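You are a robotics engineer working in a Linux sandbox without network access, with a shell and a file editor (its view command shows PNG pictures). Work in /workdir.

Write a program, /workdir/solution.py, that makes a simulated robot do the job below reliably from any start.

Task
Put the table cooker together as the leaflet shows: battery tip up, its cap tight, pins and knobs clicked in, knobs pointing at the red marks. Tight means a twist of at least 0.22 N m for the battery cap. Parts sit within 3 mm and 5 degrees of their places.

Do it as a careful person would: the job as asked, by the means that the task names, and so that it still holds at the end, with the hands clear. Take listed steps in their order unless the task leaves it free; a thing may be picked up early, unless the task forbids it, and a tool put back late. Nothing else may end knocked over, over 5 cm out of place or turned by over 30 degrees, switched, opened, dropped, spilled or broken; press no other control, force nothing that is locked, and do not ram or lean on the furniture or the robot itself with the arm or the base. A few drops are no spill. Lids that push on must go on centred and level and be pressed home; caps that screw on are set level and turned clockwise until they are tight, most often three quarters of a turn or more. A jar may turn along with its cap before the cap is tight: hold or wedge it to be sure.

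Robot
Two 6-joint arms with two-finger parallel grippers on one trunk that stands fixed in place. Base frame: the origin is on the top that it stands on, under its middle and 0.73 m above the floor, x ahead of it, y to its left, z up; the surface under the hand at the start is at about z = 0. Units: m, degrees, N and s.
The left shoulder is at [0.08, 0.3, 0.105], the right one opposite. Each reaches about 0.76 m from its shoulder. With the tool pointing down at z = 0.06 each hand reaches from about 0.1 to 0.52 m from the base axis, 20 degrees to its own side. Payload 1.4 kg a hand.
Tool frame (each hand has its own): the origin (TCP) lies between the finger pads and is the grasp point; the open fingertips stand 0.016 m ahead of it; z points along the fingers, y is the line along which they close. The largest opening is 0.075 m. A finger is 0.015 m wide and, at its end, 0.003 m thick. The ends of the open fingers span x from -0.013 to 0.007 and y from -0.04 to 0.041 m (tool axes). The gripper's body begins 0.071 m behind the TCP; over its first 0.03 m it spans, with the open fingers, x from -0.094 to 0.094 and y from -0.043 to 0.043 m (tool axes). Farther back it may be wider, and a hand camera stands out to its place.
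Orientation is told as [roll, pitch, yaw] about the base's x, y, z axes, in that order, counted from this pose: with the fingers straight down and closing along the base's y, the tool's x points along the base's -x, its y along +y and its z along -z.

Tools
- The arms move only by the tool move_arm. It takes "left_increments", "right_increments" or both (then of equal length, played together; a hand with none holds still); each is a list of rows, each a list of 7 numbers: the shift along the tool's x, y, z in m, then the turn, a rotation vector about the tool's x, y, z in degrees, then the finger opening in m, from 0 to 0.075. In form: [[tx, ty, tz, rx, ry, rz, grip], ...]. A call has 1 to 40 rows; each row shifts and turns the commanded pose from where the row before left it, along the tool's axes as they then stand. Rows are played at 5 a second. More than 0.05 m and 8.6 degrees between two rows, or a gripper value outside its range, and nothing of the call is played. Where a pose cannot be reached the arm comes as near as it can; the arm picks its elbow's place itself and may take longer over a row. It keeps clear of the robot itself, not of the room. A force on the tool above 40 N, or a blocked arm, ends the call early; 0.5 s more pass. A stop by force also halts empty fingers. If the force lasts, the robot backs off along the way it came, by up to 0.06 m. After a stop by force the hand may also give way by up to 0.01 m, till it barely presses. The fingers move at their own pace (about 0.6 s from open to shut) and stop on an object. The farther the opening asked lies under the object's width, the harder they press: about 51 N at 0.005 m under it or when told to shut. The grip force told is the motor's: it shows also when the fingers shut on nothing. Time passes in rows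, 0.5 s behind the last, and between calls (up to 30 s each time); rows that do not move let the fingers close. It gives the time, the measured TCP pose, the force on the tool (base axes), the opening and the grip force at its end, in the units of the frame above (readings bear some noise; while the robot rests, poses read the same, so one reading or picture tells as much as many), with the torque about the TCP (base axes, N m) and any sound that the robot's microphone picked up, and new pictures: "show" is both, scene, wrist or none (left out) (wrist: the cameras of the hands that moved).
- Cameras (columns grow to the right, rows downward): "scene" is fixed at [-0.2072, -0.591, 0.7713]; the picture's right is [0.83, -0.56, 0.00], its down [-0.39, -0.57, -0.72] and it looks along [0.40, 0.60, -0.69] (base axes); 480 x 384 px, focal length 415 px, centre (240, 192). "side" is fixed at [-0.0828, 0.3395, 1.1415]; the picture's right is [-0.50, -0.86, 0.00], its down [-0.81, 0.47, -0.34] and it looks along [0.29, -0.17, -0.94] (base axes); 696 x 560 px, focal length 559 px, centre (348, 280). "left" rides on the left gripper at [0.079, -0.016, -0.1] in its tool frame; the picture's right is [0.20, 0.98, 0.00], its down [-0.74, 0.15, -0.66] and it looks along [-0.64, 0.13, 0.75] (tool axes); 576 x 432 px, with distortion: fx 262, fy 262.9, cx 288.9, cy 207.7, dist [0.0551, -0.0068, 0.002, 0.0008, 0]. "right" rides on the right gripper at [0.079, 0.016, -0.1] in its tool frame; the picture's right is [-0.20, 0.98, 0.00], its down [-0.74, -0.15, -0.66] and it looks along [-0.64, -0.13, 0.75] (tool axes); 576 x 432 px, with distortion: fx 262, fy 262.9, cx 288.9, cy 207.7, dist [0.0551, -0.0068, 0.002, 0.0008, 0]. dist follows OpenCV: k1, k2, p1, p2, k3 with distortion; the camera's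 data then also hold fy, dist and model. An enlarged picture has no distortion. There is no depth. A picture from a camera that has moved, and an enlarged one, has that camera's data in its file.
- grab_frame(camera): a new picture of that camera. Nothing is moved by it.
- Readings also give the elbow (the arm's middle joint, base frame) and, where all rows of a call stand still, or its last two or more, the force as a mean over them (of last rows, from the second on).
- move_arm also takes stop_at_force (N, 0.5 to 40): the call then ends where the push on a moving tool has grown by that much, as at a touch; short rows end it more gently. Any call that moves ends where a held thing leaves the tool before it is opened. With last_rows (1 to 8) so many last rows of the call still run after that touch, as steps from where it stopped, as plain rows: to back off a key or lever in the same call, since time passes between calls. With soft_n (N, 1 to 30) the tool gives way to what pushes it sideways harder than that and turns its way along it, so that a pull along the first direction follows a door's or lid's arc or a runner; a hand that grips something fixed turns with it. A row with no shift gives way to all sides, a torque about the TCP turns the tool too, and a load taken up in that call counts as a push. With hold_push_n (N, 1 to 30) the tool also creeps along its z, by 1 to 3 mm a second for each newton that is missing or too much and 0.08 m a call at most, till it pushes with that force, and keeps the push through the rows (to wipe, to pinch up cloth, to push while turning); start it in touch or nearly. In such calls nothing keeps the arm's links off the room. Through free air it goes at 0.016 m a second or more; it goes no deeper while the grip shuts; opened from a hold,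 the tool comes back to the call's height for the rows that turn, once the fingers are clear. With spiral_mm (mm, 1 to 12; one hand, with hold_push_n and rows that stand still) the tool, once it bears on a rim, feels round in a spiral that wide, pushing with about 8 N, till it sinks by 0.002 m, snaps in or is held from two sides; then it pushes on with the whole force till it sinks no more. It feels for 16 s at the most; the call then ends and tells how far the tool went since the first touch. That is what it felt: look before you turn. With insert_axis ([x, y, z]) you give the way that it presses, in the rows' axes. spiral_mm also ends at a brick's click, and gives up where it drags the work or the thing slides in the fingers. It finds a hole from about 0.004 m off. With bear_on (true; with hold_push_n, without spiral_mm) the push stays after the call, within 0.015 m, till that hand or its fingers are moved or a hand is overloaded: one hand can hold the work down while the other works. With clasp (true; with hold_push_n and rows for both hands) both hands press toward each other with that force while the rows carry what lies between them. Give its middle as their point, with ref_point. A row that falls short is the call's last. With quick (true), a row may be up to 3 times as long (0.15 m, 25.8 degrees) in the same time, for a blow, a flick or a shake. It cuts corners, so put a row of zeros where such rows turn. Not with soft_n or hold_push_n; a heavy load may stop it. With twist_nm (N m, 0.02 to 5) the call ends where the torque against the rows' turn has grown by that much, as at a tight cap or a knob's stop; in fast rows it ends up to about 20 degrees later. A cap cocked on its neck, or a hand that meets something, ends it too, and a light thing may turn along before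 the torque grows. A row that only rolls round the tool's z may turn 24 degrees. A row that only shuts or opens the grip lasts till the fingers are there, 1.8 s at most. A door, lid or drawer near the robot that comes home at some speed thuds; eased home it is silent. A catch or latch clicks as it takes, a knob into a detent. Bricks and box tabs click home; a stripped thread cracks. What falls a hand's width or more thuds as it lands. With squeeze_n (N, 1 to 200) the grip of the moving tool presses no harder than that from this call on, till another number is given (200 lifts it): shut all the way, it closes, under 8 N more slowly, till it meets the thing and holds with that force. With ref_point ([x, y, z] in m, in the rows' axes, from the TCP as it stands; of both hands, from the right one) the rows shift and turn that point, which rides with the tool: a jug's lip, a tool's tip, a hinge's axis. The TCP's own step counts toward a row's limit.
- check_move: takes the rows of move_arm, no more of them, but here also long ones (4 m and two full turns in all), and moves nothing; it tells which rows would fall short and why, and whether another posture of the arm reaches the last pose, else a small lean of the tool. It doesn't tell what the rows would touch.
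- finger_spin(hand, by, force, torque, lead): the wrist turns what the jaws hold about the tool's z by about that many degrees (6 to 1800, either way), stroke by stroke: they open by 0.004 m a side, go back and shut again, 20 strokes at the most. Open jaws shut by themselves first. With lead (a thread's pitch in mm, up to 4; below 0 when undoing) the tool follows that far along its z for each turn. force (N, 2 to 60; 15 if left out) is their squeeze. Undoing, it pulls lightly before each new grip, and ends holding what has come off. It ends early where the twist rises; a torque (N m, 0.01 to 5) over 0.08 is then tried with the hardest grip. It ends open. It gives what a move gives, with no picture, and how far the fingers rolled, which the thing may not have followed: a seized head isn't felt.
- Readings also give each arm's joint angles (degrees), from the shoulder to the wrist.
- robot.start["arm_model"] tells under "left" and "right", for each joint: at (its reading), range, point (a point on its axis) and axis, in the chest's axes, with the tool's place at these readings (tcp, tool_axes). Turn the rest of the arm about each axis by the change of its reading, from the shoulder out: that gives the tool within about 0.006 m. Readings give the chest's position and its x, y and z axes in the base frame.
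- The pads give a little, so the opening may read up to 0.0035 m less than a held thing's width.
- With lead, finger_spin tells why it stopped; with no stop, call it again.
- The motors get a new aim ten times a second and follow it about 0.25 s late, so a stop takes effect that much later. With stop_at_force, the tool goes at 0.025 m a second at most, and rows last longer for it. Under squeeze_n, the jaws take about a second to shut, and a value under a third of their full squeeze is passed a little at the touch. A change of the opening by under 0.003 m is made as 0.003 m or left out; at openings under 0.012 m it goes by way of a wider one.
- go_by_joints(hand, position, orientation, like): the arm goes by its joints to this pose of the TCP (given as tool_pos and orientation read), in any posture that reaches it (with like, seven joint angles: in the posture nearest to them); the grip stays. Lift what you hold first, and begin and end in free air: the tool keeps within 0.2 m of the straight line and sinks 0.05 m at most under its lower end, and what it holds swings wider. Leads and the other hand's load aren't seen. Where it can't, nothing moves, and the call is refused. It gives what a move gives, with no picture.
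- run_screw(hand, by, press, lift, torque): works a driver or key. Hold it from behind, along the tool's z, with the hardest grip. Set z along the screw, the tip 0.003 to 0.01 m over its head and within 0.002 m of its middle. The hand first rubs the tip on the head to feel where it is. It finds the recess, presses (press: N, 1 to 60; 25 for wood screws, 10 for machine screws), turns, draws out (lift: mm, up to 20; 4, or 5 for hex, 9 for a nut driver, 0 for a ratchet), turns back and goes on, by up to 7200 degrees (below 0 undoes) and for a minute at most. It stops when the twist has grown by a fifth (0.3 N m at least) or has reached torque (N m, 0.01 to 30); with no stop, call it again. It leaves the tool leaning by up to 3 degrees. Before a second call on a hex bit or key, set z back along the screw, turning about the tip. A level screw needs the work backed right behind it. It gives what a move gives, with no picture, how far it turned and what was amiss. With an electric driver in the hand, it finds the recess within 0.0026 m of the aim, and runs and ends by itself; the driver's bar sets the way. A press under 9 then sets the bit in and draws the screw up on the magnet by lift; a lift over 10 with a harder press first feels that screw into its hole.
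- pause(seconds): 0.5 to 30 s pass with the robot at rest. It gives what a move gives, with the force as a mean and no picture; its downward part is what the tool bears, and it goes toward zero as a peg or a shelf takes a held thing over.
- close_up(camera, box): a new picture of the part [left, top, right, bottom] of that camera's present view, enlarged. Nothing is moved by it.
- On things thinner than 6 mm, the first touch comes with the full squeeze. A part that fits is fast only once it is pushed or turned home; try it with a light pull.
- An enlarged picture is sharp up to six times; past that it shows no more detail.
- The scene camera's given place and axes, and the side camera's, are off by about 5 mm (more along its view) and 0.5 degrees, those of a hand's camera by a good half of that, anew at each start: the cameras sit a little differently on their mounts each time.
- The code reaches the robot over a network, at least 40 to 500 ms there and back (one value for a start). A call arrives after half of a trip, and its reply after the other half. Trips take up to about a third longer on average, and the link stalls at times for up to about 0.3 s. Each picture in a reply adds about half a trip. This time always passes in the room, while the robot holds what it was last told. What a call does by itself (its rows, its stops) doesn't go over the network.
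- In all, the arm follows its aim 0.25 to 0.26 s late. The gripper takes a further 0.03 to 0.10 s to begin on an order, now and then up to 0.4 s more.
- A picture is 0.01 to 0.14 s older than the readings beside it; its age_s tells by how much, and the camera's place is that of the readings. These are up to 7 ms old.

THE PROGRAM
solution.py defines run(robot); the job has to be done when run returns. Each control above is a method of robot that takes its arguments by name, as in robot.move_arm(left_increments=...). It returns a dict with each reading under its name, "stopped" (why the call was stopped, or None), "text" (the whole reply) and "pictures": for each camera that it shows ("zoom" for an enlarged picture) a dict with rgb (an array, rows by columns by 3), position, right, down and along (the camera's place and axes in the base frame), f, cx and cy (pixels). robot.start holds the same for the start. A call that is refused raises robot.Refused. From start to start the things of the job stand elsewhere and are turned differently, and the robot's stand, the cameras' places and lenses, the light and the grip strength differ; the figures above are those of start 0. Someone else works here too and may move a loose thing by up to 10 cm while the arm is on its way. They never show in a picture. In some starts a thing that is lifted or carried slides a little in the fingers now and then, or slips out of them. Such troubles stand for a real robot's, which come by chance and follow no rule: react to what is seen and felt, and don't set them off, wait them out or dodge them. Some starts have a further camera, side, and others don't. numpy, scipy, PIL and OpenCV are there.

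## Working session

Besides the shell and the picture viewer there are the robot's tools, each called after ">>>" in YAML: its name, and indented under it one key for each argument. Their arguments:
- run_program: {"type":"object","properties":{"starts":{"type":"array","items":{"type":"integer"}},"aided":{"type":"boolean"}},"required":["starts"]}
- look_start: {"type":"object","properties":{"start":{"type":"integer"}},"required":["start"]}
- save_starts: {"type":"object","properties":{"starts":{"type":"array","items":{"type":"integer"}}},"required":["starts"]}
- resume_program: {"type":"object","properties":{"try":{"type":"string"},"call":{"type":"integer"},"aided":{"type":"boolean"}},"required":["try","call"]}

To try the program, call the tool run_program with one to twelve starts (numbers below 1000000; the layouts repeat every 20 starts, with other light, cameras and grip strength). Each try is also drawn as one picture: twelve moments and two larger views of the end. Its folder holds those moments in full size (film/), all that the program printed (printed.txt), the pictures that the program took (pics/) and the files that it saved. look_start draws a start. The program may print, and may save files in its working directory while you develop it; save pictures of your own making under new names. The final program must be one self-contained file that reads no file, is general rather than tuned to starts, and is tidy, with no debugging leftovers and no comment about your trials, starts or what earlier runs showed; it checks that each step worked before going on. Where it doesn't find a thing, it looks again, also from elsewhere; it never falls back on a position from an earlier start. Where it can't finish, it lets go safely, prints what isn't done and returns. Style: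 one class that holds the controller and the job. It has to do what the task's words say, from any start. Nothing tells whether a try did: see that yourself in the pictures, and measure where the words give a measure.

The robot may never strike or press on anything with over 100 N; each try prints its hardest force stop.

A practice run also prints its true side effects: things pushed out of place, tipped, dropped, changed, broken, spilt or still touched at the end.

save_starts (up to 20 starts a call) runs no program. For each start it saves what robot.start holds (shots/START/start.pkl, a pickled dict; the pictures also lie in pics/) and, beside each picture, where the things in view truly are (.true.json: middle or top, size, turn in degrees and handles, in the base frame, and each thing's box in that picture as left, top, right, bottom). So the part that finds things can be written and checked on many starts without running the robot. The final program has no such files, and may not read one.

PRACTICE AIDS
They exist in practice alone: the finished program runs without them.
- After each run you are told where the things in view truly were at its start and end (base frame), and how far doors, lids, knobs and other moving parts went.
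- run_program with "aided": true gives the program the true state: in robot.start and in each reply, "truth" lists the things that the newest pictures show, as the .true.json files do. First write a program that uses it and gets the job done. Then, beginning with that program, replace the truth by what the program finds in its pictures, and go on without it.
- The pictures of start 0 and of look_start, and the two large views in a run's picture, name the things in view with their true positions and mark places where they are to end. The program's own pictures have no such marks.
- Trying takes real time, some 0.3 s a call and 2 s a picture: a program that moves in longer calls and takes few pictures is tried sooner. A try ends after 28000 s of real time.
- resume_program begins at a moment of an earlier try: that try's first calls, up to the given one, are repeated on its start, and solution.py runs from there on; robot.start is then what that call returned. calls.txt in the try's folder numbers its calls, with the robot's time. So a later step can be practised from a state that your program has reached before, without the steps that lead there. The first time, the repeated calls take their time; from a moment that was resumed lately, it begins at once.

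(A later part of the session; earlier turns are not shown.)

```bash
cd /workdir/dev; cat src/7_survey.py src/8_search.py
```

```text
    # ------------------------------------------------------------ viewpoints

    def viewpoints(self, arm, targets, near, far, steep=40, count=60):
        """Free postures from which the camera sees one of the targets clear of the hand."""
        uniform, tries = self.random.uniform, 6000
        target = targets[self.random.integers(len(targets), size=tries)]
        rise = np.arcsin(uniform(np.sin(steep * DEG), 1, tries))
        eye = (pose(p=target) @ turn(2, uniform(-np.pi, np.pi, tries)) @ turn(1, np.pi / 2 + rise)
               @ shift(z=-uniform(near, far, tries)) @ turn(2, uniform(-np.pi, np.pi, tries))
               @ turn(0, uniform(-24, -8, tries) * DEG) @ turn(1, uniform(-15, 15, tries) * DEG))
        q, room = self.postures(arm, eye @ inv(arm.mount))
        good = np.flatnonzero(room > 4 * DEG)[:3 * count]
        if len(good):
            gap, height = self.clearance(arm, q[good], arm.grip, self.load(arm))
            good = good[(gap > .02) & (height > self.headroom)][:count]
        return q[good], eye[good]

    def visit(self, arm, q):
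        """Go to a viewpoint; tells whether the arm got there."""
        with suppress(RuntimeError):
            return self.travel(arm, q, 5)
        return False

    def look_at(self, point):
        """Bring a camera to where it shows a point at a slant; gives its arm, or None."""
        for arm in sorted(self.arms, key=self.parked):
            q, eyes = self.viewpoints(arm, point[None], .17, .27, 38, 40)
            steepness = (eyes[:, 2, 3] - point[2]) / norm(eyes[:, :3, 3] - point, axis=1)
            for k in np.argsort(norm((q - self.joints(arm)) * JOINT_WEIGHT, axis=1) + 3 * steepness)[:5]:
                if self.visible(arm, q[k], point[None] + .03 * Z)[0] and self.visit(arm, q[k]):
                    return arm
        return None

    def visible(self, arm, q, points, skip=(), screened=True):
        """Which points the hand's camera shows in a posture."""
        tool = forward(arm.root, q)
        eye = tool @ arm.mount
        shown = inside(arm.lens, project(arm.lens, apply(inv(eye), points)), 4)
        scenery = [(SHAPES[thing.kind], thing.T) for thing in self.things(skip)]
        scenery += [(finger_shapes(arm.grip) + [PALM], tool), (BASE_PLATES, np.eye(4))]
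        if screened:
            scenery.append((self.room.screens, self.room.T @ shift(y=.008)))
        shown[shown] = in_sight(scenery, points[shown], eye[:3, 3])
        balls = np.vstack([self.robot_balls(arm), self.arm_balls(arm, q)[:-len(LINK_BALLS[-1])]])
        shown[shown] = clear_of_balls(balls, points[shown], eye[:3, 3])
        return shown

    # ------------------------------------------------------------ calibration

    def find_large(self, view, solids, slack):
        """Search a whole picture for the cooker or the rack; slack is the camera's doubt in degrees."""
        best = Record(score=0)
        for T in spot_large(view, solids):
            doubt = spread(8, (slack, slack, 5)) + spread(2, slack, inv(T) @ view.T)
            found = fit(view, solids, T, T, doubt, widths=(7, 5, 3, 2, 1.2), spacing=4)
            found.score *= np.sqrt(likeness(view, solids, found.T))
            best = max(best, found, key=lambda f: f.score)
        return best

    def glimpse_cooker(self):
        """A first idea of the cooker's place, from the fixed cameras."""
        found = []
        for camera in ('scene', 'side'):
            if camera in self.robot.start['pictures']:
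                picture = self.call('grab_frame', camera=camera)['pictures'][camera]
                view = make_view(picture, told_pose(picture))
                view.wood = wood_shade([view])
                found.append(self.find_large(view, SHAPES['cooker'], .6))
        best = max(found, key=lambda f: f.score)
        self.cooker.T = upright(best.T) if best.score > .3 else None

    def calibrate(self, arm):
        """Look at the cooker and the fingers from varied postures, to learn the arm's true geometry."""
        solids, visited = SHAPES['cooker'], [self.joints(arm)]
        marks = grid((-.08, .09), (-.16, .08), .04, TOP * MM + MM).reshape(-1, 3)
        for _ in range(14):
            if len(arm.cooker_sights) == 6:
                return
            known = self.cooker.T is not None
            targets = apply(self.cooker.T, marks) if known else grid((.2, .5), (0, .4), .05).reshape(-1, 3)
            q, _ = self.viewpoints(arm, targets[[len(targets) // 2]], .2, .3 if arm is self.left else .5, 35)
            novelty = norm(q[:, None] - visited, axis=2).min(1)
            shown = np.array([self.visible(arm, p, targets).mean() for p in q])
            visited.append(q[np.argmax(np.minimum(novelty, 1.6) * np.minimum(shown, .85) ** 2)])
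            if not self.visit(arm, visited[-1]):
                continue
            wide = self.wide_view(arm)
            self.sight_fingers(arm, wide)
            found = self.sight_cooker(arm, wide)
            if found:
                arm.cooker_sights.append((wide.reading, inv(wide.T) @ found.T, found.doubt))
                self.solve_calibration(found.T)
        if len(arm.cooker_sights) < 4:
            raise RuntimeError(f'the {arm.side} camera cannot make out the cooker')

    def wide_view(self, arm):
        view = self.picture(arm)
        self.wide_views.append(view)
        arm.wood = view.wood = wood_shade([v for v in self.wide_views if v.arm is arm][:6])
        return view

    def sight_fingers(self, arm, view):
        """Measure where the camera sits on the hand from the outline of the open fingers."""
        solids, T = finger_shapes(OPEN), self.tool(arm)
        for _, start in slide(view, solids, T, 12, cell=2):
            found = fit(view, solids, start, T, spread(3, .3, arm.mount), widths=(4, 3, 2, 1.5, 1, 1), spacing=4)
            if found.score > .65:
                arm.finger_sights.append((inv(view.T) @ found.T, found.doubt))

    def sight_cooker(self, arm, view):
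        """The cooker's pose as a camera that is not yet calibrated sees it."""
        solids, hand = SHAPES['cooker'], self.scenery(arm)[-1:]
        best = Record(score=0)
        if self.cooker.T is not None:
            doubt = spread(10, 2) + spread(5, 4, inv(self.cooker.T) @ view.T)
            for _, T in slide(view, solids, self.cooker.T, 42, hand, count=2):
                found = fit(view, solids, T, self.cooker.T, doubt, hand, (10, 7, 5, 3, 2, 1.2), 4)
                best = max(best, found, key=lambda f: f.score)
        if best.score < .6:
            best = self.find_large(view, solids, 3)
            if best.score < .3:
                return None
        close = self.picture(arm, corners(solids, best.T))
        found = fit(close, solids, best.T, best.T, spread(10, 3), hand, (4, 3, 2, 1.3, 1, 1))
        found.T = view.T @ inv(close.T) @ found.T
        view.reading = close.reading
        return found if found.score > .55 else None

    def solve_calibration(self, seen):
        """Fit the joints' zeros, the mounts of cameras and arms and the cooker's place to all sights so far."""
        guess = upright(seen)
        per_arm = np.repeat([.6 * DEG, 2.3 * DEG, 3 * MM, .3 * DEG, 2.5 * MM, .6 * DEG], [3, 3, 3, 3, 3, 2])
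        scale = np.r_[.1, .1, .2, per_arm, per_arm]

        def geometry(arm, zero, mount, home_error, lean):
            # The readings are nearly right about where the hand stands in its home posture.
            root = nudge(arm.told_root, np.r_[0, 0, 0, lean, 0])
            drift = (forward(root, arm.home + zero) - forward(arm.told_root, arm.home))[:3, 3]
            return zero, nudge(arm.told_mount, mount), pose(p=home_error - drift) @ root

        def unpack(x):
            x = x * scale
            return guess @ shift(*x[:2]) @ turn(2, x[2]), [
                geometry(arm, *np.split(own, [6, 12, 15])) for arm, own in zip(self.arms, x[3:].reshape(2, -1))]

        def stacked(sights, slack):
            *values, T, doubt = map(np.array, zip(*sights))
            doubt = doubt + [spread(*slack, inv(U)) for U in T]
            return *values, T, inv(np.linalg.cholesky(doubt))

        cooker_sights = [a.cooker_sights and stacked(a.cooker_sights, (.5, .15)) for a in self.arms]
        finger_sights = [a.finger_sights and stacked(a.finger_sights, (.1, .02)) for a in self.arms]

        def misfit(x):
            cooker, arms = unpack(x)
            residuals = [x]
            for arm, (zero, mount, root), of_cooker, of_fingers in zip(self.arms, arms, cooker_sights, finger_sights):
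                if of_cooker:
                    readings, T, whiten = of_cooker
                    error = offset(T, inv(forward(root, readings + zero) @ mount) @ cooker)
                    residuals.append((whiten @ error[..., None]).ravel())
                if of_fingers:
                    T, whiten = of_fingers
                    residuals.append((whiten @ offset(T, inv(mount))[..., None]).ravel())
            return np.concatenate(residuals)

        solution = least_squares(misfit, 0 * scale, loss='soft_l1', f_scale=2)
        self.cooker.T, arms = unpack(solution.x)
        for arm, geometry in zip(self.arms, arms):
            arm.zero, arm.mount, arm.root = geometry
        return solution.fun[len(scale):]

    def prepare(self):
        """Draw both hands in and up, then calibrate both arms."""
        for arm in self.arms:
            self.move(arm, self.paced(arm, [np.r_[arm.reading[0], PARK[1:]], arm.park]))
        self.glimpse_cooker()
        for arm in self.arms:
            self.calibrate(arm)

    # ------------------------------------------------------------ finding the things

    def open_table(self, view, screened=True):
        """Mask of the pixels in which nothing that is known hides the table."""
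        pixels = grid((1.5, view.size[0]), (1.5, view.size[1]), 3)[..., :2]
        points = on_level(view, pixels, 3 * MM).reshape(-1, 3)
        free = apply(inv(self.room.T), points)[:, 0] > (-TABLE_DEPTH if self.room.screens else -.74)
        free[free] = self.visible(view.arm, view.reading + view.arm.zero, points[free], screened=screened)
        free = cv2.erode(free.reshape(pixels.shape[:2]).T.astype(np.uint8), np.ones((3, 3)))
        return cv2.resize(free, view.size, interpolation=cv2.INTER_NEAREST)

    def add_to_chart(self, view):
        """Enter a wide view in the chart of the table; tells how sharply it shows each cell, and which are wood."""
        rays = CELLS - view.T[:3, 3]
        pixels = project(view, rays @ view.T[:3, :3])
        shown = inside(view, pixels, 4) & (sample(self.open_table(view, False), pixels) > 0)
        sharpness = shown * -rays[..., 2] / norm(rays, axis=2) ** 3 * .3 ** 2
        wood, blue = colour_at(view, pixels) == 0, sample(shades(view)[..., 2], pixels) - view.wood[2]
        self.chart += sharpness[..., None] ** 2 * np.stack([np.ones_like(blue), wood, blue], -1)
        return sharpness, wood

    def redraw_chart(self):
        """Chart all wide views anew; tells which cells are still worth a look."""
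        self.chart[:], interest = 0, 1
        for view in self.wide_views:
            view.T = forward(view.arm.root, view.reading + view.arm.zero) @ view.arm.mount
            sharpness, wood = self.add_to_chart(view)
            interest = interest * np.exp(-3 * sharpness * cv2.erode(wood.astype(np.uint8), np.ones((3, 3))))
        return interest

    def measure_room(self):
        """Find the walls and the leaflets in the chart."""
        weight = self.chart[..., 0] + 1e-9
        corner = find_corner(self.chart[..., 2] / weight, weight > 1e-4)
        if corner is not None:
            paper = np.where(weight > 1e-4, 1 - self.chart[..., 1] / weight, .8)
            self.room.T, self.room.screens = corner, WALLS + find_leaflets(paper, corner, self.cooker.T)

    def measure_clutter(self):
        """For each cell, the distance to what stands on the table and is no part of the job."""
        self.redraw_chart()
        self.measure_room()
        self.room.solids = self.room.screens or self.room.solids
        weight, wood, _ = np.moveaxis(self.chart, -1, 0)
        strange, cells = (weight > .01) & (wood < .15 * weight), CELLS.reshape(-1, 3)
        for solids, T in [(self.room.solids, self.room.T)] + [(SHAPES[t.kind], t.T) for t in self.things()]:
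            strange &= (distance(solids, apply(inv(T), cells)) > .022).reshape(strange.shape)
        strange &= CELLS[..., 0] > self.room.T[0, 3] - TABLE_DEPTH
        strange = cv2.morphologyEx(strange.astype(np.uint8), cv2.MORPH_OPEN, np.ones((4, 4)))
        self.clutter = (np.minimum(cv2.distanceTransform(1 - strange, cv2.DIST_L2, 5), 99) - 1) * 5 * MM

    def missing(self):
        return [part for part in self.parts if part.T is None]

    def survey(self):
        """Find the walls, the rack, all parts and what else stands about."""
        interest = self.redraw_chart()
        self.measure_room()
        self.search(interest + .02, self.parts)
        self.measure_clutter()
        self.wide_views, self.headroom = [], .075

    def search(self, interest, wanted):
        """Go from view to view, the most promising first, until the wanted parts are found."""
        arm, self.examined = self.left if self.parked(self.right) else self.right, []
        for _ in range(36):
            if self.room.screens and all(part.T is not None for part in wanted):
                return
            x, y, _ = np.moveaxis(CELLS @ self.room.T[:3, :3] - self.room.T[:3, 3] @ self.room.T[:3, :3], -1, 0)
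            worth = interest / (1 + (norm(CELLS - self.cooker.T[:3, 3], axis=2) / .6) ** 8)
            worth *= (x < 0) & (y < 0) & (x > -TABLE_DEPTH) if self.room.screens else 1
            arm, q = self.best_view(worth, arm)
            if not self.visit(arm, q):
                continue
            view = self.wide_view(arm)
            sharpness, wood = self.add_to_chart(view)
            if self.clutter is None:
                self.measure_room()
            self.name_blobs(view)
            interest = interest * np.exp(-np.where(wood, 3, .8) * np.minimum(sharpness, 1))

    def best_view(self, worth, busy):
        """The arm and posture that show the most of the cells that are worth a look."""
        cells = CELLS.reshape(-1, 3)
        cells = cells[self.random.choice(len(cells), 1500, p=worth.ravel() / worth.sum())] + 2 * MM * Z
        cells = cells[in_sight([(SHAPES[t.kind], t.T) for t in self.things()] + [(BASE_PLATES, np.eye(4))]
                               + [(self.room.screens, self.room.T)], cells, 9 * Z)][:250]
        options = []
        for arm in self.arms:
            for q, eye in zip(*self.viewpoints(arm, cells, .2, .45, 45, 25)):
                rays = cells - eye[:3, 3]
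                gain = self.visible(arm, q, cells) @ np.minimum(-rays[:, 2] ** 3 / norm(rays, axis=1) ** 5 * .1, 1)
                options.append((gain * (1 if arm is busy else .6), arm, q))
        return max(options, key=lambda option: option[0])[1:]

    def name_blobs(self, view):
        """Take a closer look at the unknown patches of colour that may be missing parts."""
        labels, found = np.where(self.open_table(view), colours(view), 0), []
        if self.rack.T is None and (labels == COLOURS.index('brown')).sum() > 300:
            self.find_rack(view)
        for group in (['brass', 'blue'], ['copper', 'red'], ['dark'], ['light'], ['light', 'dark']):
            for blob in blobs(view, np.isin(labels, [COLOURS.index(c) for c in group])):
                blob.kinds = {kind for kind, (colour, width) in LOOKS.items() if colour in group
                              and .7 * width < blob.width < 1.3 * width + 7 * MM and blob.length < 1.5 * width + .06}
                found.append(blob)
        for blob in sorted(found, key=lambda blob: -blob.bare):
            wanted = blob.kinds & {part.kind for part in self.missing()}
            earlier = [seen_in is view for place, kinds, seen_in in self.examined
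                       if wanted <= kinds and norm(place - blob.centre) < .3 * blob.width + 8 * MM]
            if wanted and not any(earlier) and len(earlier) < 3:
                box = blob.centre + (.6 * blob.length + .015) * np.vstack([np.eye(3), -np.eye(3)])
                found = self.identify(self.picture(view.arm, box), blob.centre, blob.kinds)
                self.examined.append((blob.centre, set(LOOKS) if found else blob.kinds, view))
                if found:
                    self.note(found.kind, laid_down(found.kind, found.T), found.merit)

    def note(self, kind, T, merit):
        """Enter a find; of two finds in one place the better one stands."""
        for thing in self.things():
            if overlap(thing, Record(kind=kind, T=T)):
                if thing.done or thing.merit > merit:
                    return
                thing.T = None
        for part in [part for part in self.missing() if part.kind == kind][:1]:
            part.T, part.merit = T, merit

    def find_rack(self, view):
        rough = self.find_large(view, FULL_RACK, .5)
        if rough.score > .3:
            starts = rough.T @ shift(np.arange(-1, 2) * RACK_PITCH)
            close = self.picture(view.arm, np.vstack([corners(FULL_RACK, T) for T in starts]))
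            found = max((fit(close, FULL_RACK, T, upright(T), spread((9, 9, 2), (.7, .7, 4)), self.scenery(view.arm),
                             (7, 5, 3, 2, 1.3, 1)) for T in starts), key=lambda f: f.score)
            ends = apply(found.T, [(x, 0, .06) for x in 2.3 * RACK_PITCH * np.array([-1, 1])])
            if found.score > .62 and self.visible(view.arm, self.joints(view.arm), ends).all():
                self.rack.T = upright(found.T)
                for part in self.things([self.cooker, self.rack]):
                    part.T = None if overlap(part, self.rack) else part.T
                for T in self.rack.T @ RACK_SLOTS:
                    self.note('pot rest', T, 1)

    def identify(self, view, centre, kinds):
        """Which of the kinds of part lies at the centre, and how."""
        pixel, finds = project(view, apply(inv(view.T), centre)), []
        scenery = self.scenery(view.arm, [part for part in self.parts if part.kind in LOOKS and not part.done])
        for kind in sorted(kinds):
            middles = apply(poses := lying_poses(kind), middle_of(kind)[None])[:, 0]
            guesses = [pose(p=on_level(view, pixel, middle[2]) - middle) @ T for T, middle in zip(poses, middles)]
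            reach = .1 * LOOKS[kind][1] + .012
            finds.append(self.match(view, kind, guesses, reach, scenery, first_sight=True))
        best = max(finds, key=lambda found: found.merit)
        whole = inside(view, project(view, apply(inv(view.T) @ best.T, SKINS[best.kind][:, :3]))).mean()
        return best if best.merit > (.6 if best.kind in PINS else .52) and whole > .75 else None

    def match(self, view, kind, guesses, reach, scenery, doubt=None, first_sight=False):
        """The best fit of a part within reach of the guessed poses; by default it rests at their height."""
        solids, middle, eye = SHAPES[kind], middle_of(kind), view.T[:3, 3]
        scale = view.f[0] / norm(apply(guesses[0], middle) - eye)
        widths = np.maximum((7, 5, 3, 2, 1.5, 1.3), scale * (.35 if kind == 'cap' else .15) * MM)
        starts = [(score, T, guess) for guess in guesses
                  for score, T in slide(view, solids, guess, reach * scale, scenery, count=1 + (len(guesses) < 3))]
        best = Record(kind=kind, T=guesses[0], score=0, merit=0)
        for _, T, guess in sorted(starts, key=lambda start: -start[0])[:4]:
            old, ray = apply(guess, middle), apply(T, middle) - eye
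            if doubt is None:
                T = pose(p=eye + ray * (old - eye)[2] / ray[2] - old) @ guess
                slack = spread((10, 10, 8 if first_sight and kind in PINS else 2.5), (.7, .7, 15),
                               inv(T) @ pose(p=apply(T, middle)))
                slack += spread(0, (3, 3, 0), pose(p=middle)) * (kind in PINS)
                found = fit(view, solids, T, T, slack, scenery, widths)
            else:
                found = fit(view, solids, pose(p=eye + ray - old) @ guess, guess, doubt, scenery, widths)
            found.kind, found.T = kind, unturned(kind, found.T, guess)
            found.merit = found.score * np.sqrt(max(likeness(view, solids, found.T, scenery), 0 if first_sight else .6))
            best = max(best, found, key=lambda f: f.merit)
        return best
```

```bash
cd /workdir/dev; cat src/9a_plan.py
```

```text
    # ------------------------------------------------------------ planning

    def site(self, part, T, role, grasps=None):
        """A place where a part is picked up ('source'), put down ('stage') or put in ('seat')."""
        low = apply(T, SKINS[part.kind][:, :3])[:, 2].min()
        rise = FITS[part.kind][0] * MM + .025 if role == 'seat' or low > 2 * MM else .04
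        poses, grasps, setbacks = symmetries(part.kind, T), grasps or GRASPS[part.kind], 0 if grasps else part.setbacks
        if role == 'stage' and len(poses) > 4:
            poses = poses[::2]
        tools = poses @ np.array([grasp.T for grasp in grasps])[:, None]
        costs, usable = np.full((2, *tools.shape[:2]), np.inf), tools[..., 2, 2] < -.4
        for arm, cost in zip(self.arms, costs):
            U = tools[usable]
            room = self.postures(arm, np.array([U, shift(z=rise) @ U, raised(U, rise)]))[1].min(0)
            sight = (U @ arm.mount)[:, :3, 3] - apply(T, middle_of(part.kind))
            steepness = np.arcsin(sight[:, 2] / norm(sight, axis=1))
            cost[usable] = (np.where(room < 2.5 * DEG, np.inf, np.maximum(1.6 - room / (10 * DEG), 0) ** 2)
                            + np.maximum(2 - steepness / (22 * DEG), 0) ** 2 * (2 if role == 'seat' else .5)
                            + 4 * (1 + U[:, 2, 2]) ** 2)
        costs += (np.array([grasp.cost for grasp in grasps])[:, None] + setbacks) / 2
        return Record(part=part, T=T, role=role, rise=rise, poses=poses, grasps=grasps, tools=tools, costs=costs,
                      checked=np.zeros(costs.shape, bool))

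    def check_site(self, site, a, g, every=False):
        """Add the cost of near misses to the best unchecked ways for one arm and grasp; tells if any was due."""
        arm, costs, checked, push = self.arms[a], site.costs[a, g], site.checked[a, g], FITS[site.part.kind][2]
        if checked[costs.argmin()] and not every or costs[~checked].min(initial=np.inf) == np.inf:
            return False
        due = [k for k in np.argsort(costs) if not checked[k] and costs[k] < np.inf][:6]
        tools = raised(site.tools[g, due][:, None], np.array([0, .3, .65, 1]) * site.rise)
        opening = site.grasps[g].opening if site.role == 'source' else site.grasps[g].release
        costs[due] += self.crowding(arm, tools, opening, site.part)
        if push and site.role == 'seat':
            costs[due] += self.strain(arm, tools[:, 0], push + 3)
        checked[due] = True
        return True

    def strain(self, arm, tools, push):
        """For tool poses, a cost for how far the aim of a push lies past the joints' ends or inside the arm."""
        q = inverse(arm.root, tools)[0]
        aims = q - arm.zero + push * push_lead(arm.root, q, np.zeros(3))
        beyond = np.maximum(aims - JOINT_MAX, JOINT_MIN - aims).max(1)
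        inside_arm = -own_gap(links(arm.root, aims))
        return np.maximum(beyond / (3 * DEG), 0) ** 2 + np.maximum(inside_arm / (5 * MM), 0) ** 2

    def crowding(self, arm, tools, opening, part):
        """For rows of tool poses, a cost for how near hand and arm come to anything but the part."""
        other, fingers = self.other(arm), 2 * len(FINGER_BALLS)
        reading, other.reading = other.reading, other.park - other.zero
        gap, height = self.gaps(arm, inverse(arm.root, tools.reshape(-1, 4, 4))[0], opening, skip=[part])
        other.reading = reading
        tips, rest, low, high = [values.reshape(len(tools), -1).min(1) for values in (
            gap[:, :fingers], gap[:, fingers:], height[:, :fingers], height[:, fingers:])]
        rest = np.minimum(rest, high)
        cost = (np.maximum(1 - tips / .008, 0) ** 2 * 2 + np.maximum(1 - rest / .025, 0) ** 2 * 3
                + np.maximum(.5 - low / MM, 0) ** 2)
        return np.where(np.minimum.reduce([tips, rest - 2 * MM, low + 1.5 * MM]) > -self.daring, cost, np.inf)

    def stages(self, part, grasps=None):
        """Free places to put a part down on its way."""
        if part.kind == 'pot rest':
            guard = any(other.kind == 'wind guard' and other.done for other in self.parts)
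            slots = [self.cooker.T @ other.seat for other in without(self.parts, [part]) if other.kind == part.kind]
            return [self.site(part, T, 'seat', grasps) for T in [*(self.rack.T @ RACK_SLOTS), *slots * guard]
                    if all(norm((T - thing.T)[:3, 3]) > .015 for thing in self.things())]
        spots, radius = grid((.06, .56), (-.38, .7), .02, 5 * MM).reshape(-1, 3), max(LOOKS[part.kind][1] / 2, .02)
        room = np.minimum(self.room_at(spots, [part]), ball_gap(np.c_[spots, 0 * spots[:, 0]], POLE)) - radius
        poses = [T for T in lying_poses(part.kind) if part.kind not in PINS or abs(T[2, 2]) < .1]
        poses = poses[::5] if part.kind in KNOBS else poses[::2] if part.kind == 'wind guard' else poses
        places = [shift(x, y) @ poses[self.random.integers(len(poses))]
                  for x, y, _ in self.random.choice(spots[room > .018], 300)]
        if part.kind in PINS:
            places += [self.cooker.T @ shift(x * MM, y * MM, TOP * MM) @ T for x, y in LEDGES for T in poses]
        return [self.site(part, T, 'stage', grasps) for T in places]

    def best_move(self, source, target, limit=np.inf):
        """The cheapest arm and grasp for a move between two sites, checked as far as needed."""
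        while True:
            costs = source.costs.min(2) + target.costs.min(2)
            a, g = np.unravel_index(costs.argmin(), costs.shape)
            if costs[a, g] >= limit:
                return None
            if not (self.check_site(source, a, g) or self.check_site(target, a, g)):
                take, put = [site.poses[site.costs[a, g].argmin()] for site in (source, target)]
                return Record(cost=costs[a, g], arm=self.arms[a], grasp=source.grasps[g], source=source,
                              target=target, take=take, put=put, final=False, choice=(a, g))

    def relay(self, source, stages, seat=None, limit=np.inf):
        """A good move to one of the stages, counting the move from there on to the seat if one is given."""
        ends = [source, seat] if seat else [source]
        for site in ends:
            for a, g in np.ndindex(site.costs.shape[:2]):
                while self.check_site(site, a, g):
                    pass
        hopes = [sum((end.costs.min(2) + stage.costs.min(2)).min() for end in ends) for stage in stages]
        best = None
        for k in np.argsort(hopes):
            if hopes[k] + len(ends) >= limit:
                break
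            onward = self.best_move(stages[k], seat, limit) if seat else Record(cost=0)
            move = onward and self.best_move(source, stages[k], limit - onward.cost)
            if move:
                best, limit = move, move.cost + onward.cost
        return best

    def plan(self, part):
        """The next move toward a part's seat; only if there is no other, one that may graze something."""
        for self.daring in np.array([0, 2.5, 5]) * MM:
            move = self.next_move(part)
            if move:
                return move
        raise RuntimeError(f'the hands cannot get at the {part.name}')

    def next_move(self, part):
        """A move of a part, or of its twin that is hardest to reach: to its seat, or to where that is easier."""
        place = self.cooker.T @ part.seat
        twins = [twin for twin in self.parts if twin.kind == part.kind and not twin.done and twin.T is not None]
        twins.sort(key=lambda twin: (norm((twin.T - place)[:2, 3]) > .025, -norm((twin.T - self.left.root)[:2, 3])))
        source = next(filter(self.can_use, (self.site(twin, twin.T, 'source') for twin in twins)), None)
        if source is None:
            return self.clear_way(twins[0])
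        seat = self.site(source.part, place, 'seat')
        direct = self.best_move(source, seat)
        if direct:
            direct.final = True
            if direct.cost < DETOUR + 2:
                return direct
        stages = self.stages(source.part)
        return (self.relay(source, stages, seat, direct.cost - DETOUR if direct else np.inf) or direct
                or self.can_use(seat) and self.relay(source, stages))

    def can_use(self, site):
        return self.best_move(site, site) is not None

    def clear_way(self, part):
        """A move that takes away a loose part which keeps the hand from another one."""
        loose = [other for other in without(self.things(), [part, self.cooker, self.rack]) if not other.done]
        for other in sorted(loose, key=lambda other: norm((other.T - part.T)[:2, 3]))[:4]:
            T, other.T = other.T, None
            helps, other.T = self.can_use(self.site(part, part.T, 'source')), T
            stages = [stage for stage in self.stages(other) if norm((stage.T - part.T)[:2, 3]) > .18] if helps else []
            move = stages and self.relay(self.site(other, T, 'source'), stages)
            if move:
                return move
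        return None

    def plan_held(self, arm, to_seat):
        """A move for the part in the hand as it really sits there: to its seat, or else to any free place."""
        part, grasps = arm.part, [Record(**{**vars(arm.grasp), 'T': inv(arm.hold)})]
        costs = np.array([[[0 if holder is arm else np.inf]] for holder in self.arms])
        hand = Record(part=part, grasps=grasps, poses=[None], costs=costs, checked=costs >= 0)
        move = to_seat and self.best_move(hand, self.site(part, self.cooker.T @ part.seat, 'seat', grasps))
        if move:
            move.final = True
        move = move or self.relay(hand, self.stages(part, grasps))
        if not move:
            raise RuntimeError(f'there is no place to put the {part.name} down')
        return move

    def plan_turning(self, cap):
        """A move that takes the cap on its neck, with the tool poses in its frame for a long clockwise stroke."""
        site, options, self.daring = self.site(cap, cap.T, 'source'), [], 0
        for a, g in np.ndindex(site.costs.shape[:2]):
            while self.check_site(site, a, g, every=True):
                pass
            for steps in range(1, 16):
                costs = site.costs[a, g][np.arange(36)[:, None] - np.arange(steps + 1)].max(1) + 40 / steps
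                options.append((costs.min(), a, g, costs.argmin(), steps))
        cost, a, g, first, steps = min(options)
        if cost == np.inf:
            raise RuntimeError('the hands have no room to turn the cap')
        arc = turn(2, (first - np.linspace(0, steps, 4 * steps + 1)) * 10 * DEG) @ site.grasps[g].T
        return Record(arm=self.arms[a], grasp=site.grasps[g], source=site, take=site.poses[first], choice=(a, g),
                      arc=arc, stroke=steps * 10 * DEG)
```

```bash
cd /workdir/dev; cat src/9b_handle.py
```

```text
    # ------------------------------------------------------------ measuring at close range

    def zoom(self, arm, kind, T, margin):
        """An enlarged view of a thing and its surroundings."""
        around = margin * np.vstack([np.eye(3), -np.eye(3)])
        return self.picture(arm, (apply(T, SKINS[kind][:, :3])[:, None] + around).reshape(-1, 3))

    def sight_part(self, arm, part, T, reach):
        """Where a loose part that should be near T is; None if it is not there."""
        doubt = None
        if part.kind == 'pot rest' and T[2, 2] > .99:
            # A standing rest shows only its edge, so its distance is taken from what it stands in.
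            T, doubt = self.sight_seat(arm, part.T, part.kind), spread(.4, 2)
        view = self.zoom(arm, part.kind, T, reach)
        found = self.match(view, part.kind, look_alikes(part.kind, T), reach, self.scenery(arm, [part]), doubt)
        return found.T if found.score > RECOGNISED else None

    def sight_load(self, arm):
        """Measure how the part sits in the fingers, where it may have swung or slid."""
        kind, pads = arm.part.kind, shift(z=.012)
        view = self.zoom(arm, kind, self.tool(arm) @ arm.hold, .01)
        tool, hand = self.tool(arm), self.scenery(arm, [arm.part])[-1:]
        doubt = (spread(.4, (3, 6, 1.5), inv(arm.anchor) @ pads)
                 + spread((0, 0, 1.2), 0, pose((tool @ arm.anchor)[:3, :3].T)))
        found = self.match(view, kind, [tool @ arm.anchor], .008, hand, doubt)
        if found.score < .72:
            swings = [turn(0, a * DEG) @ turn(1, b * DEG) for a in (-8, 0, 8) for b in range(-24, 25, 8)]
            again = self.match(view, kind, tool @ pads @ np.array(swings) @ inv(pads) @ arm.anchor, .015, hand, doubt)
            found = again if again.merit > found.merit + .06 else found
        if found.score < RECOGNISED:
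            raise RuntimeError(f'the {kind} is not in the hand as it should be')
        if apart(kind, tool @ arm.anchor, found.T, 2 * MM, 4 * DEG):
            arm.anchor = inv(tool) @ found.T
            found = fit(view, SHAPES[kind], found.T, found.T, doubt, hand, (2, 1.5, 1.3))
        arm.hold = inv(tool) @ found.T

    def sight_seat(self, arm, seat, kind):
        """Where a seat is, as this camera sees the cooker or the rack and what is already on it."""
        def together(things):
            return [s for thing in things for s in moved(SHAPES[thing.kind], inv(base.T) @ thing.T)]

        if kind == 'pot rest' and seat[2, 3] < .03:
            base = self.rack
            built = hosts = [base] + [part for part in self.things() if part.kind == kind and part.T[2, 2] > .99
                                      and norm((part.T - base.T)[:3, 3]) < 2 * RACK_PITCH]
        else:
            # Pan, guard, rests and cap have play, so the last word goes to what holds the part.
            base = self.cooker
            built = [base] + [part for part in self.parts if part.done]
            hosts = [thing for thing in built
                     if (thing.kind == 'wind guard' if kind == 'pot rest' else thing.kind not in LOOSE + ('cap',))]
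        view = self.zoom(arm, kind, seat, max(.075 - np.ptp(SKINS[kind][:, 0]) / 2, .015))
        solids, scenery, frame = together(built), self.scenery(arm, built), inv(base.T) @ seat
        starts = [T for _, T in slide(view, solids, base.T, .07 * view.f[0], scenery, count=2)] + [base.T, *base.seen]
        rough = max((fit(view, solids, T, base.T, spread((5, 5, 2), (.35, .35, 1), frame), scenery, (7, 5, 3, 2, 1.3))
                     for T in starts), key=lambda f: f.score, default=None)
        if not rough or rough.score < .35:
            raise RuntimeError(f'the seat of the {kind} is not to be seen')
        base.seen = [rough.T]
        scenery.append((together(without(built, hosts)), rough.T))
        doubt = spread((1, 1, .4), (.15, .15, .7), frame)
        return fit(view, together(hosts), rough.T, rough.T, doubt, scenery, (4, 3, 2, 1.3, 1)).T @ frame

    # ------------------------------------------------------------ picking up

    def hover(self, move, tools):
        """Bring the open fingers over the first of some tool poses, all of which must be in reach."""
        arm, arm.grip = move.arm, move.grasp.opening
        if not self.travel(arm, inverse(arm.root, raised(tools[0], move.source.rise))[0], 4, tools):
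            raise RuntimeError(f'the {arm.side} arm cannot get to the {move.source.part.name}')

    def approach(self, move):
        """Bring the open fingers round a part; gives its pose as it is seen from there, or None if things have moved."""
        arm, part, rise = move.arm, move.source.part, move.source.rise
        tool = inv(part.T) @ move.take @ move.grasp.T
        self.hover(move, [part.T @ tool])
        seen = self.sight_part(arm, part, part.T, .022)
        if self.has_moved(part, part.T, seen) or self.hemmed_in(move, laid_down(part.kind, seen), tool):
            return None
        self.settle(arm, raised(seen @ tool, .65 * rise), 2 * MM, 2)
        if norm(self.settle(arm, raised(seen @ tool, 2 * MM), 2.5 * MM, 2)[:3]) > 5 * MM:
            raise RuntimeError(f'the fingers do not get round the {part.name}')
        earlier, seen = seen, self.sight_part(arm, part, seen, .008)
        if self.has_moved(part, earlier, seen):
            self.withdraw(arm, rise)
            return None
        self.settle(arm, seen @ tool, .8 * MM, 3)
        return seen

    def hemmed_in(self, move, seen, tool):
        """Measure the loose parts beside the fingers' way from the same place; tells whether they block it."""
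        def gap(other):
            return (distance(SHAPES[other.kind], apply(inv(other.T), balls[:, :3])) - balls[:, 3]).min()

        arm, part = move.arm, move.source.part
        balls = np.vstack(place_balls(raised(seen @ tool, np.linspace(0, move.source.rise, 9)), hand_balls(arm.grip)))
        near = [other for other in self.things([part]) if other.kind in LOOKS and not other.done and gap(other) < .012]
        for other in near:
            found = self.sight_part(arm, other, other.T, .018)
            other.T = other.T if found is None else laid_down(other.kind, found)
        blocked = any(gap(other) < -self.daring - MM for other in near)
        part.T = seen if blocked else part.T
        return blocked

    def has_moved(self, part, expected, seen):
        """Whether a part is gone from where it was expected, which is then noted."""
        if seen is not None and not apart(part.kind, expected, seen, .014, 8 * DEG):
            return False
        part.last, part.T, part.done = expected, None if seen is None else laid_down(part.kind, seen), False
        return True

    def close_on(self, arm, grasp):
        """Shut the fingers, and make sure that they have met the part."""
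        self.set_grip(arm, 0)
        if not -4 * MM < self.opening(arm) - grasp.width < 2 * MM:
            raise RuntimeError('the fingers have missed the part')

    def pick(self, move):
        """Take a part as planned; tells whether it was there."""
        arm, part, grasp = move.arm, move.source.part, move.grasp
        seen = self.approach(move)
        if seen is None:
            return False
        hold = inv(self.tool(arm)) @ seen @ inv(part.T) @ move.take
        self.close_on(arm, grasp)
        arm.part, arm.grasp = part, grasp
        arm.hold = arm.anchor = shift(y=-(hold @ grasp.T)[1, 3]) @ hold
        self.withdraw(arm, move.source.rise)
        self.sight_load(arm)
        return True

    def withdraw(self, arm, rise):
        """Lift the held part straight up, or draw the open fingers off it."""
        tool = self.tool(arm)
        self.ease(arm, shift(z=rise) @ tool if arm.part else raised(tool, rise), speed=.04, rows=3)

    # ------------------------------------------------------------ putting down and putting in

    def put(self, move):
        """Bring the held part to its planned place and let go of it there."""
        arm, part = move.arm, move.arm.part
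        move = self.carry(move)
        if move.target.role == 'stage':
            self.set_down(arm, move.put)
        else:
            self.insert(arm, move.put)
        part.T, part.done = move.put, part.kind in PINS + KNOBS and move.final
        self.let_go(arm)
        self.withdraw(arm, move.target.rise)
        if move.target.role == 'seat' and not part.done:
            part.done = self.check_seat(arm, part) and move.final

    def carry(self, move):
        """Bring the held part over its place, planning anew if it has slid or the way is barred; gives the move."""
        def has_slid():
            return apart(arm.part.kind, inv(move.grasp.T), arm.hold, 5 * MM, 6 * DEG)

        arm, arrived = move.arm, True
        for _ in range(5):
            if has_slid() or not arrived:
                move = self.plan_held(arm, move.final)
            tool = move.put @ inv(arm.hold)
            arrived = self.travel(arm, inverse(arm.root, shift(z=move.target.rise) @ tool)[0], 4, [tool])
            if arrived:
                self.sight_load(arm)
                if not has_slid():
                    return move
        raise RuntimeError(f'the {arm.part.name} cannot be brought to its place')

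    def height(self, arm, place):
        """How far the held part is above a place."""
        return (self.tool(arm) @ arm.hold - place)[2, 3]

    def lower(self, arm, place, height, **options):
        """Aim the held part at a height above a place; tells how high it stays."""
        self.ease(arm, shift(z=height) @ place @ inv(arm.hold), **options)
        return self.height(arm, place)

    def set_down(self, arm, place):
        """Lower the held part until the table bears it."""
        self.settle(arm, shift(z=.012) @ place @ inv(arm.hold), 1.5 * MM, 2)
        for height in np.arange(6, -20, -4) * MM:
            if self.lower(arm, place, height, rows=5) > height + 2.5 * MM:
                return

    def relax(self, arm):
        """Take the strain off the hand."""
        self.move(arm, interpolate(arm.aim, arm.reading + arm.sag, .01, 3 * DEG))

    def let_go(self, arm):
        self.relax(arm)
        self.set_grip(arm, arm.grasp.release)
        arm.part = None

    def insert(self, arm, seat):
        """Line the held part up over its seat and ease it home."""
        kind = arm.part.kind
        engage, home, push = FITS[kind] * np.array([MM, MM, 1])
        seen, self.snapped = self.sight_seat(arm, seat, kind), False
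        self.lower(arm, seen, engage + .018, speed=.05, rows=3)
        for attempt in range(3):
            self.settle(arm, shift(z=engage + 6 * MM) @ seen @ inv(arm.hold), 1.5 * MM, 2)
            self.sight_load(arm)
            seen = self.sight_seat(arm, seat, kind)
            self.settle(arm, shift(z=engage + 3 * MM) @ seen @ inv(arm.hold), .6 * MM)
            height = self.feed(arm, seen, engage, min(home, engage / 2))
            if height < home and (not push or self.press(arm, push + 5 * attempt)) or push and self.snapped:
                return
            if abs(height - engage) < 6 * MM:
                self.touch_up(arm, engage - height)
            self.lower(arm, seen, engage + 6 * MM, speed=.03, rows=1)
        raise RuntimeError(f'the {kind} does not go in')

    def touch_up(self, arm, rise):
        """Slide the held part's estimate along the line of sight to the height that was felt."""
        ray = (arm.hold - arm.mount)[:3, 3]
        arm.hold = arm.anchor = pose(p=ray * rise / (self.tool(arm)[2, :3] @ ray)) @ arm.hold

    def feed(self, arm, seat, engage, sunk):
        """Ease the held part down, feeling round once where it is held up too high; tells how high it stays."""
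        height, felt = self.lower(arm, seat, engage - 2 * MM, speed=.012, rows=7), arm.part.kind == 'cap'
        for _ in range(10):
            aim = max(height - (2 * MM if height > engage - 4 * MM else .015), -MM)
            before, height = height, self.lower(arm, seat, aim, speed=.015, rows=7, force=3)
            stalled = before - height < .8 * MM
            if height < min(sunk, 1.2 * MM) and arm.part.kind != 'cap' or stalled and (felt or height < sunk):
                break
            if stalled:
                height, felt = self.feel_round(arm, seat, height), True
        return height

    def feel_round(self, arm, seat, height):
        """Tap lightly along a widening spiral until the part sinks."""
        for turns in np.linspace(0, 1, 25) + [[0], [1], [2]]:
            path = (.8 + .8 * turns) * MM * np.array([np.cos(2 * np.pi * turns), np.sin(2 * np.pi * turns)])
            self.jiggle(arm, shift(*path, height) @ seat @ inv(arm.hold), np.full(len(turns), 2.5), 2)
            if self.height(arm, seat) < height - 1.5 * MM:
                break
        return self.height(arm, seat)

    def press(self, arm, push):
        """Push the held part straight down, harder and harder; tells whether it has snapped in."""
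        for force in np.arange(8, min(push, 33) + 1, 5):
            aim = arm.reading + arm.sag + self.lead(arm, force)
            if self.snapped or not self.play(arm, np.vstack([interpolate(arm.aim, aim, .008, 2.5 * DEG)[1:], aim])):
                break
        self.relax(arm)
        return self.snapped

    def sight_seated(self, arm, part):
        """Where a part that was put in is, as seen against its seat; None if it is not there."""
        seat = self.sight_seat(arm, part.T, part.kind)
        view, drift = self.zoom(arm, part.kind, seat, .012), seat @ inv(part.T)
        scenery = [(S, drift @ T) for S, T in self.scenery(arm, [part])[:-1]] + self.scenery(arm)[-1:]
        doubt = spread((.4, .4, 2) if part.kind == 'pot rest' else 2, 3)
        found = self.match(view, part.kind, [seat], .008, scenery, doubt)
        # One picture tells distance poorly, so a small error along the line of sight does not count.
        expected, seen = [apply(T, middle_of(part.kind)) - view.T[:3, 3] for T in (seat, found.T)]
        back = expected / norm(expected) * np.clip(norm(expected) - norm(seen), -.008, .004)
        return inv(drift) @ pose(p=back) @ found.T if found.score > RECOGNISED else None

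    def check_seat(self, arm, part):
        """Whether a part that was put in sits right, if need be by a look from elsewhere; if not, note where it is."""
        slack, found = 1.6 if part.kind in ('battery', 'cap') else 1, None
        for again in (False, True):
            with suppress(RuntimeError):
                found = self.sight_seated(again and self.look_at(apply(part.T, middle_of(part.kind))) or arm, part)
            if found is not None and not apart(part.kind, part.T, found, slack * 2.7 * MM, slack * 4 * DEG):
                part.T = upright(found, part.T[2, 3]) if part.kind in LOOSE else part.T
                return True
        part.last, part.T = part.T, found
        return False

    # ------------------------------------------------------------ screwing the cap down

    def tighten(self, move):
        """Screw the cap down; one that jams early or never takes is left loose, to be set on anew."""
        arm, cap, rise = move.arm, move.source.part, move.source.rise
        self.hover(move, cap.T @ move.arc[[0, -1]])
        move.neck = self.sight_seat(arm, cap.T, cap.kind)
        self.settle(arm, raised(move.neck @ move.arc[0], .65 * rise), 2 * MM, 2)
        self.ease(arm, move.neck @ move.arc[0], speed=.04, rows=3)
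        resisted = self.screw(move, move.arc, CAP_TWIST, CAP_TURNS)
        self.cap_tight = cap.done = resisted and self.cap_turns > .75
        if resisted and not self.cap_tight:
            self.screw(move, move.arc[::-1], 2 * CAP_TWIST, -.25)
        self.cap_turns = 0
        self.withdraw(arm, rise)

    def screw(self, move, arc, twist, goal):
        """Turn the cap about its neck, stroke by stroke, up to a count of turns; tells whether it held out before."""
        arm, cap, resisted = move.arm, move.source.part, 0
        while resisted < 2 and self.cap_turns / goal < 1:
            self.regrip(move, arc)
            start = self.tool(arm)
            if not self.sweep(arm, move.neck @ arc, 2, twist_nm=twist) and 'torque' not in str(self.reply['stopped']):
                raise RuntimeError('the hand was held up in turning the cap')
            turned = -yaw_of(self.tool(arm) @ inv(start))
            resisted = resisted + 1 if self.reply['stopped'] and abs(turned) < 12 * DEG else 0
            self.cap_turns += turned / (2 * np.pi)
            cap.T = pose(cap.T[:3, :3], (self.cooker.T @ cap.seat)[:3, 3] - Z * CAP_PITCH * np.clip(self.cap_turns, 0, 2))
            self.relax(arm)
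            self.set_grip(arm, move.grasp.opening)
        return resisted == 2

    def regrip(self, move, arc):
        """Take the open fingers back to the start of a stroke and shut them on the cap, centred on its neck."""
        arm, cap = move.arm, move.source.part
        place = norm(offset(self.tool(arm), move.neck @ arc)[:, 3:], axis=1).argmin()
        if place > 3:
            self.sweep(arm, move.neck @ arc[place::-3])
        for _ in range(3):
            self.settle(arm, move.neck @ arc[0], MM, 2)
            earlier, move.neck = move.neck, self.sight_seat(arm, cap.T, cap.kind)
            if norm((move.neck - earlier)[:2, 3]) < MM:
                break
        self.close_on(arm, move.grasp)

    # ------------------------------------------------------------ the job

    def recover(self):
        """After a mishap: note what was lost, get clear, and put down what is still held."""
        for arm in self.arms:
            if arm.part and self.opening(arm) < max(arm.grasp.width - 4 * MM, .8 * MM):
                arm.part.last, arm.part.T, arm.part = self.tool(arm) @ arm.hold, None, None
            if not self.parked(arm):
                with suppress(RuntimeError):
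                    self.relax(arm)
                    if not arm.part and not arm.grip:
                        self.set_grip(arm, min(self.opening(arm) + .012, OPEN))
                    self.withdraw(arm, .03)
            if arm.part:
                self.put(self.plan_held(arm, False))

    def search_cooker(self, part):
        """Look for a part that was lost over the cooker, where it was and on the cooker's top."""
        spot = np.r_[part.last[:2, 3], TOP * MM]
        if distance(SHAPES['cooker'], apply(inv(self.cooker.T), spot[None]))[0] < .02 and (arm := self.look_at(spot)):
            guesses = [part.last, *(shift(*spot) @ lying_poses(part.kind))]
            view = self.zoom(arm, part.kind, guesses[1], .05)
            found = self.match(view, part.kind, guesses, .045, self.scenery(arm), first_sight=True)
            part.T = laid_down(part.kind, found.T) if found.merit > .6 else None

    def find_again(self, part):
        """Look for a part that is not where it was, first round its last place."""
        nearness = 0
        if part.last is not None:
            self.search_cooker(part)
            nearness = np.exp(-norm((CELLS - part.last[:3, 3])[..., :2], axis=2) / .06)
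        self.search(nearness + np.full(CELLS.shape[:2], 1e-3), [part])
        if part.T is None:
            raise RuntimeError(f'the {part.name} is nowhere to be seen')

    def advance(self, part):
        """Take a part one move nearer to its seat, or screw it down there."""
        if part.T is None:
            self.find_again(part)
        move = self.plan_turning(part) if part.done else self.plan(part)
        twin = move.source.part
        if twin.kind == part.kind:
            twin.T, part.T, move.source.part = part.T, twin.T, part
        try:
            if part.done:
                self.tighten(move)
            elif self.pick(move):
                self.put(move)
        except RuntimeError:
            move.source.part.setbacks[move.choice] += 2
            raise

    def finished(self, part):
        return part.done and (part.kind != 'cap' or self.cap_tight)

    def fit_part(self, part):
        """Get one part to its seat, trying again where something goes amiss."""
        trouble = 'it does not sit right'
        for _ in range(16):
            try:
                if any(arm.part for arm in self.arms):
                    self.recover()
                self.advance(part)
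            except RuntimeError as mishap:
                trouble = mishap
                with suppress(RuntimeError):
                    self.recover()
            if self.finished(part):
                return
        raise RuntimeError(f'the {part.name} could not be fitted: {trouble}')

    def clear_hands(self):
        """Put down what is still held and draw both hands away."""
        for arm in self.arms:
            if arm.part:
                with suppress(RuntimeError):
                    self.recover()
            with suppress(RuntimeError):
                self.park(arm)

    def run(self):
        try:
            self.prepare()
            self.survey()
            for part in self.parts:
                self.fit_part(part)
        except RuntimeError as trouble:
            print(f'Stopped: {trouble}.')
        self.clear_hands()
        left_over = [part.name for part in self.parts if not self.finished(part)]
        print('Not done: ' + ', '.join(left_over) + '.' if left_over else 'The cooker is put together.')


def run(robot):
    CookerJob(robot).run()
```

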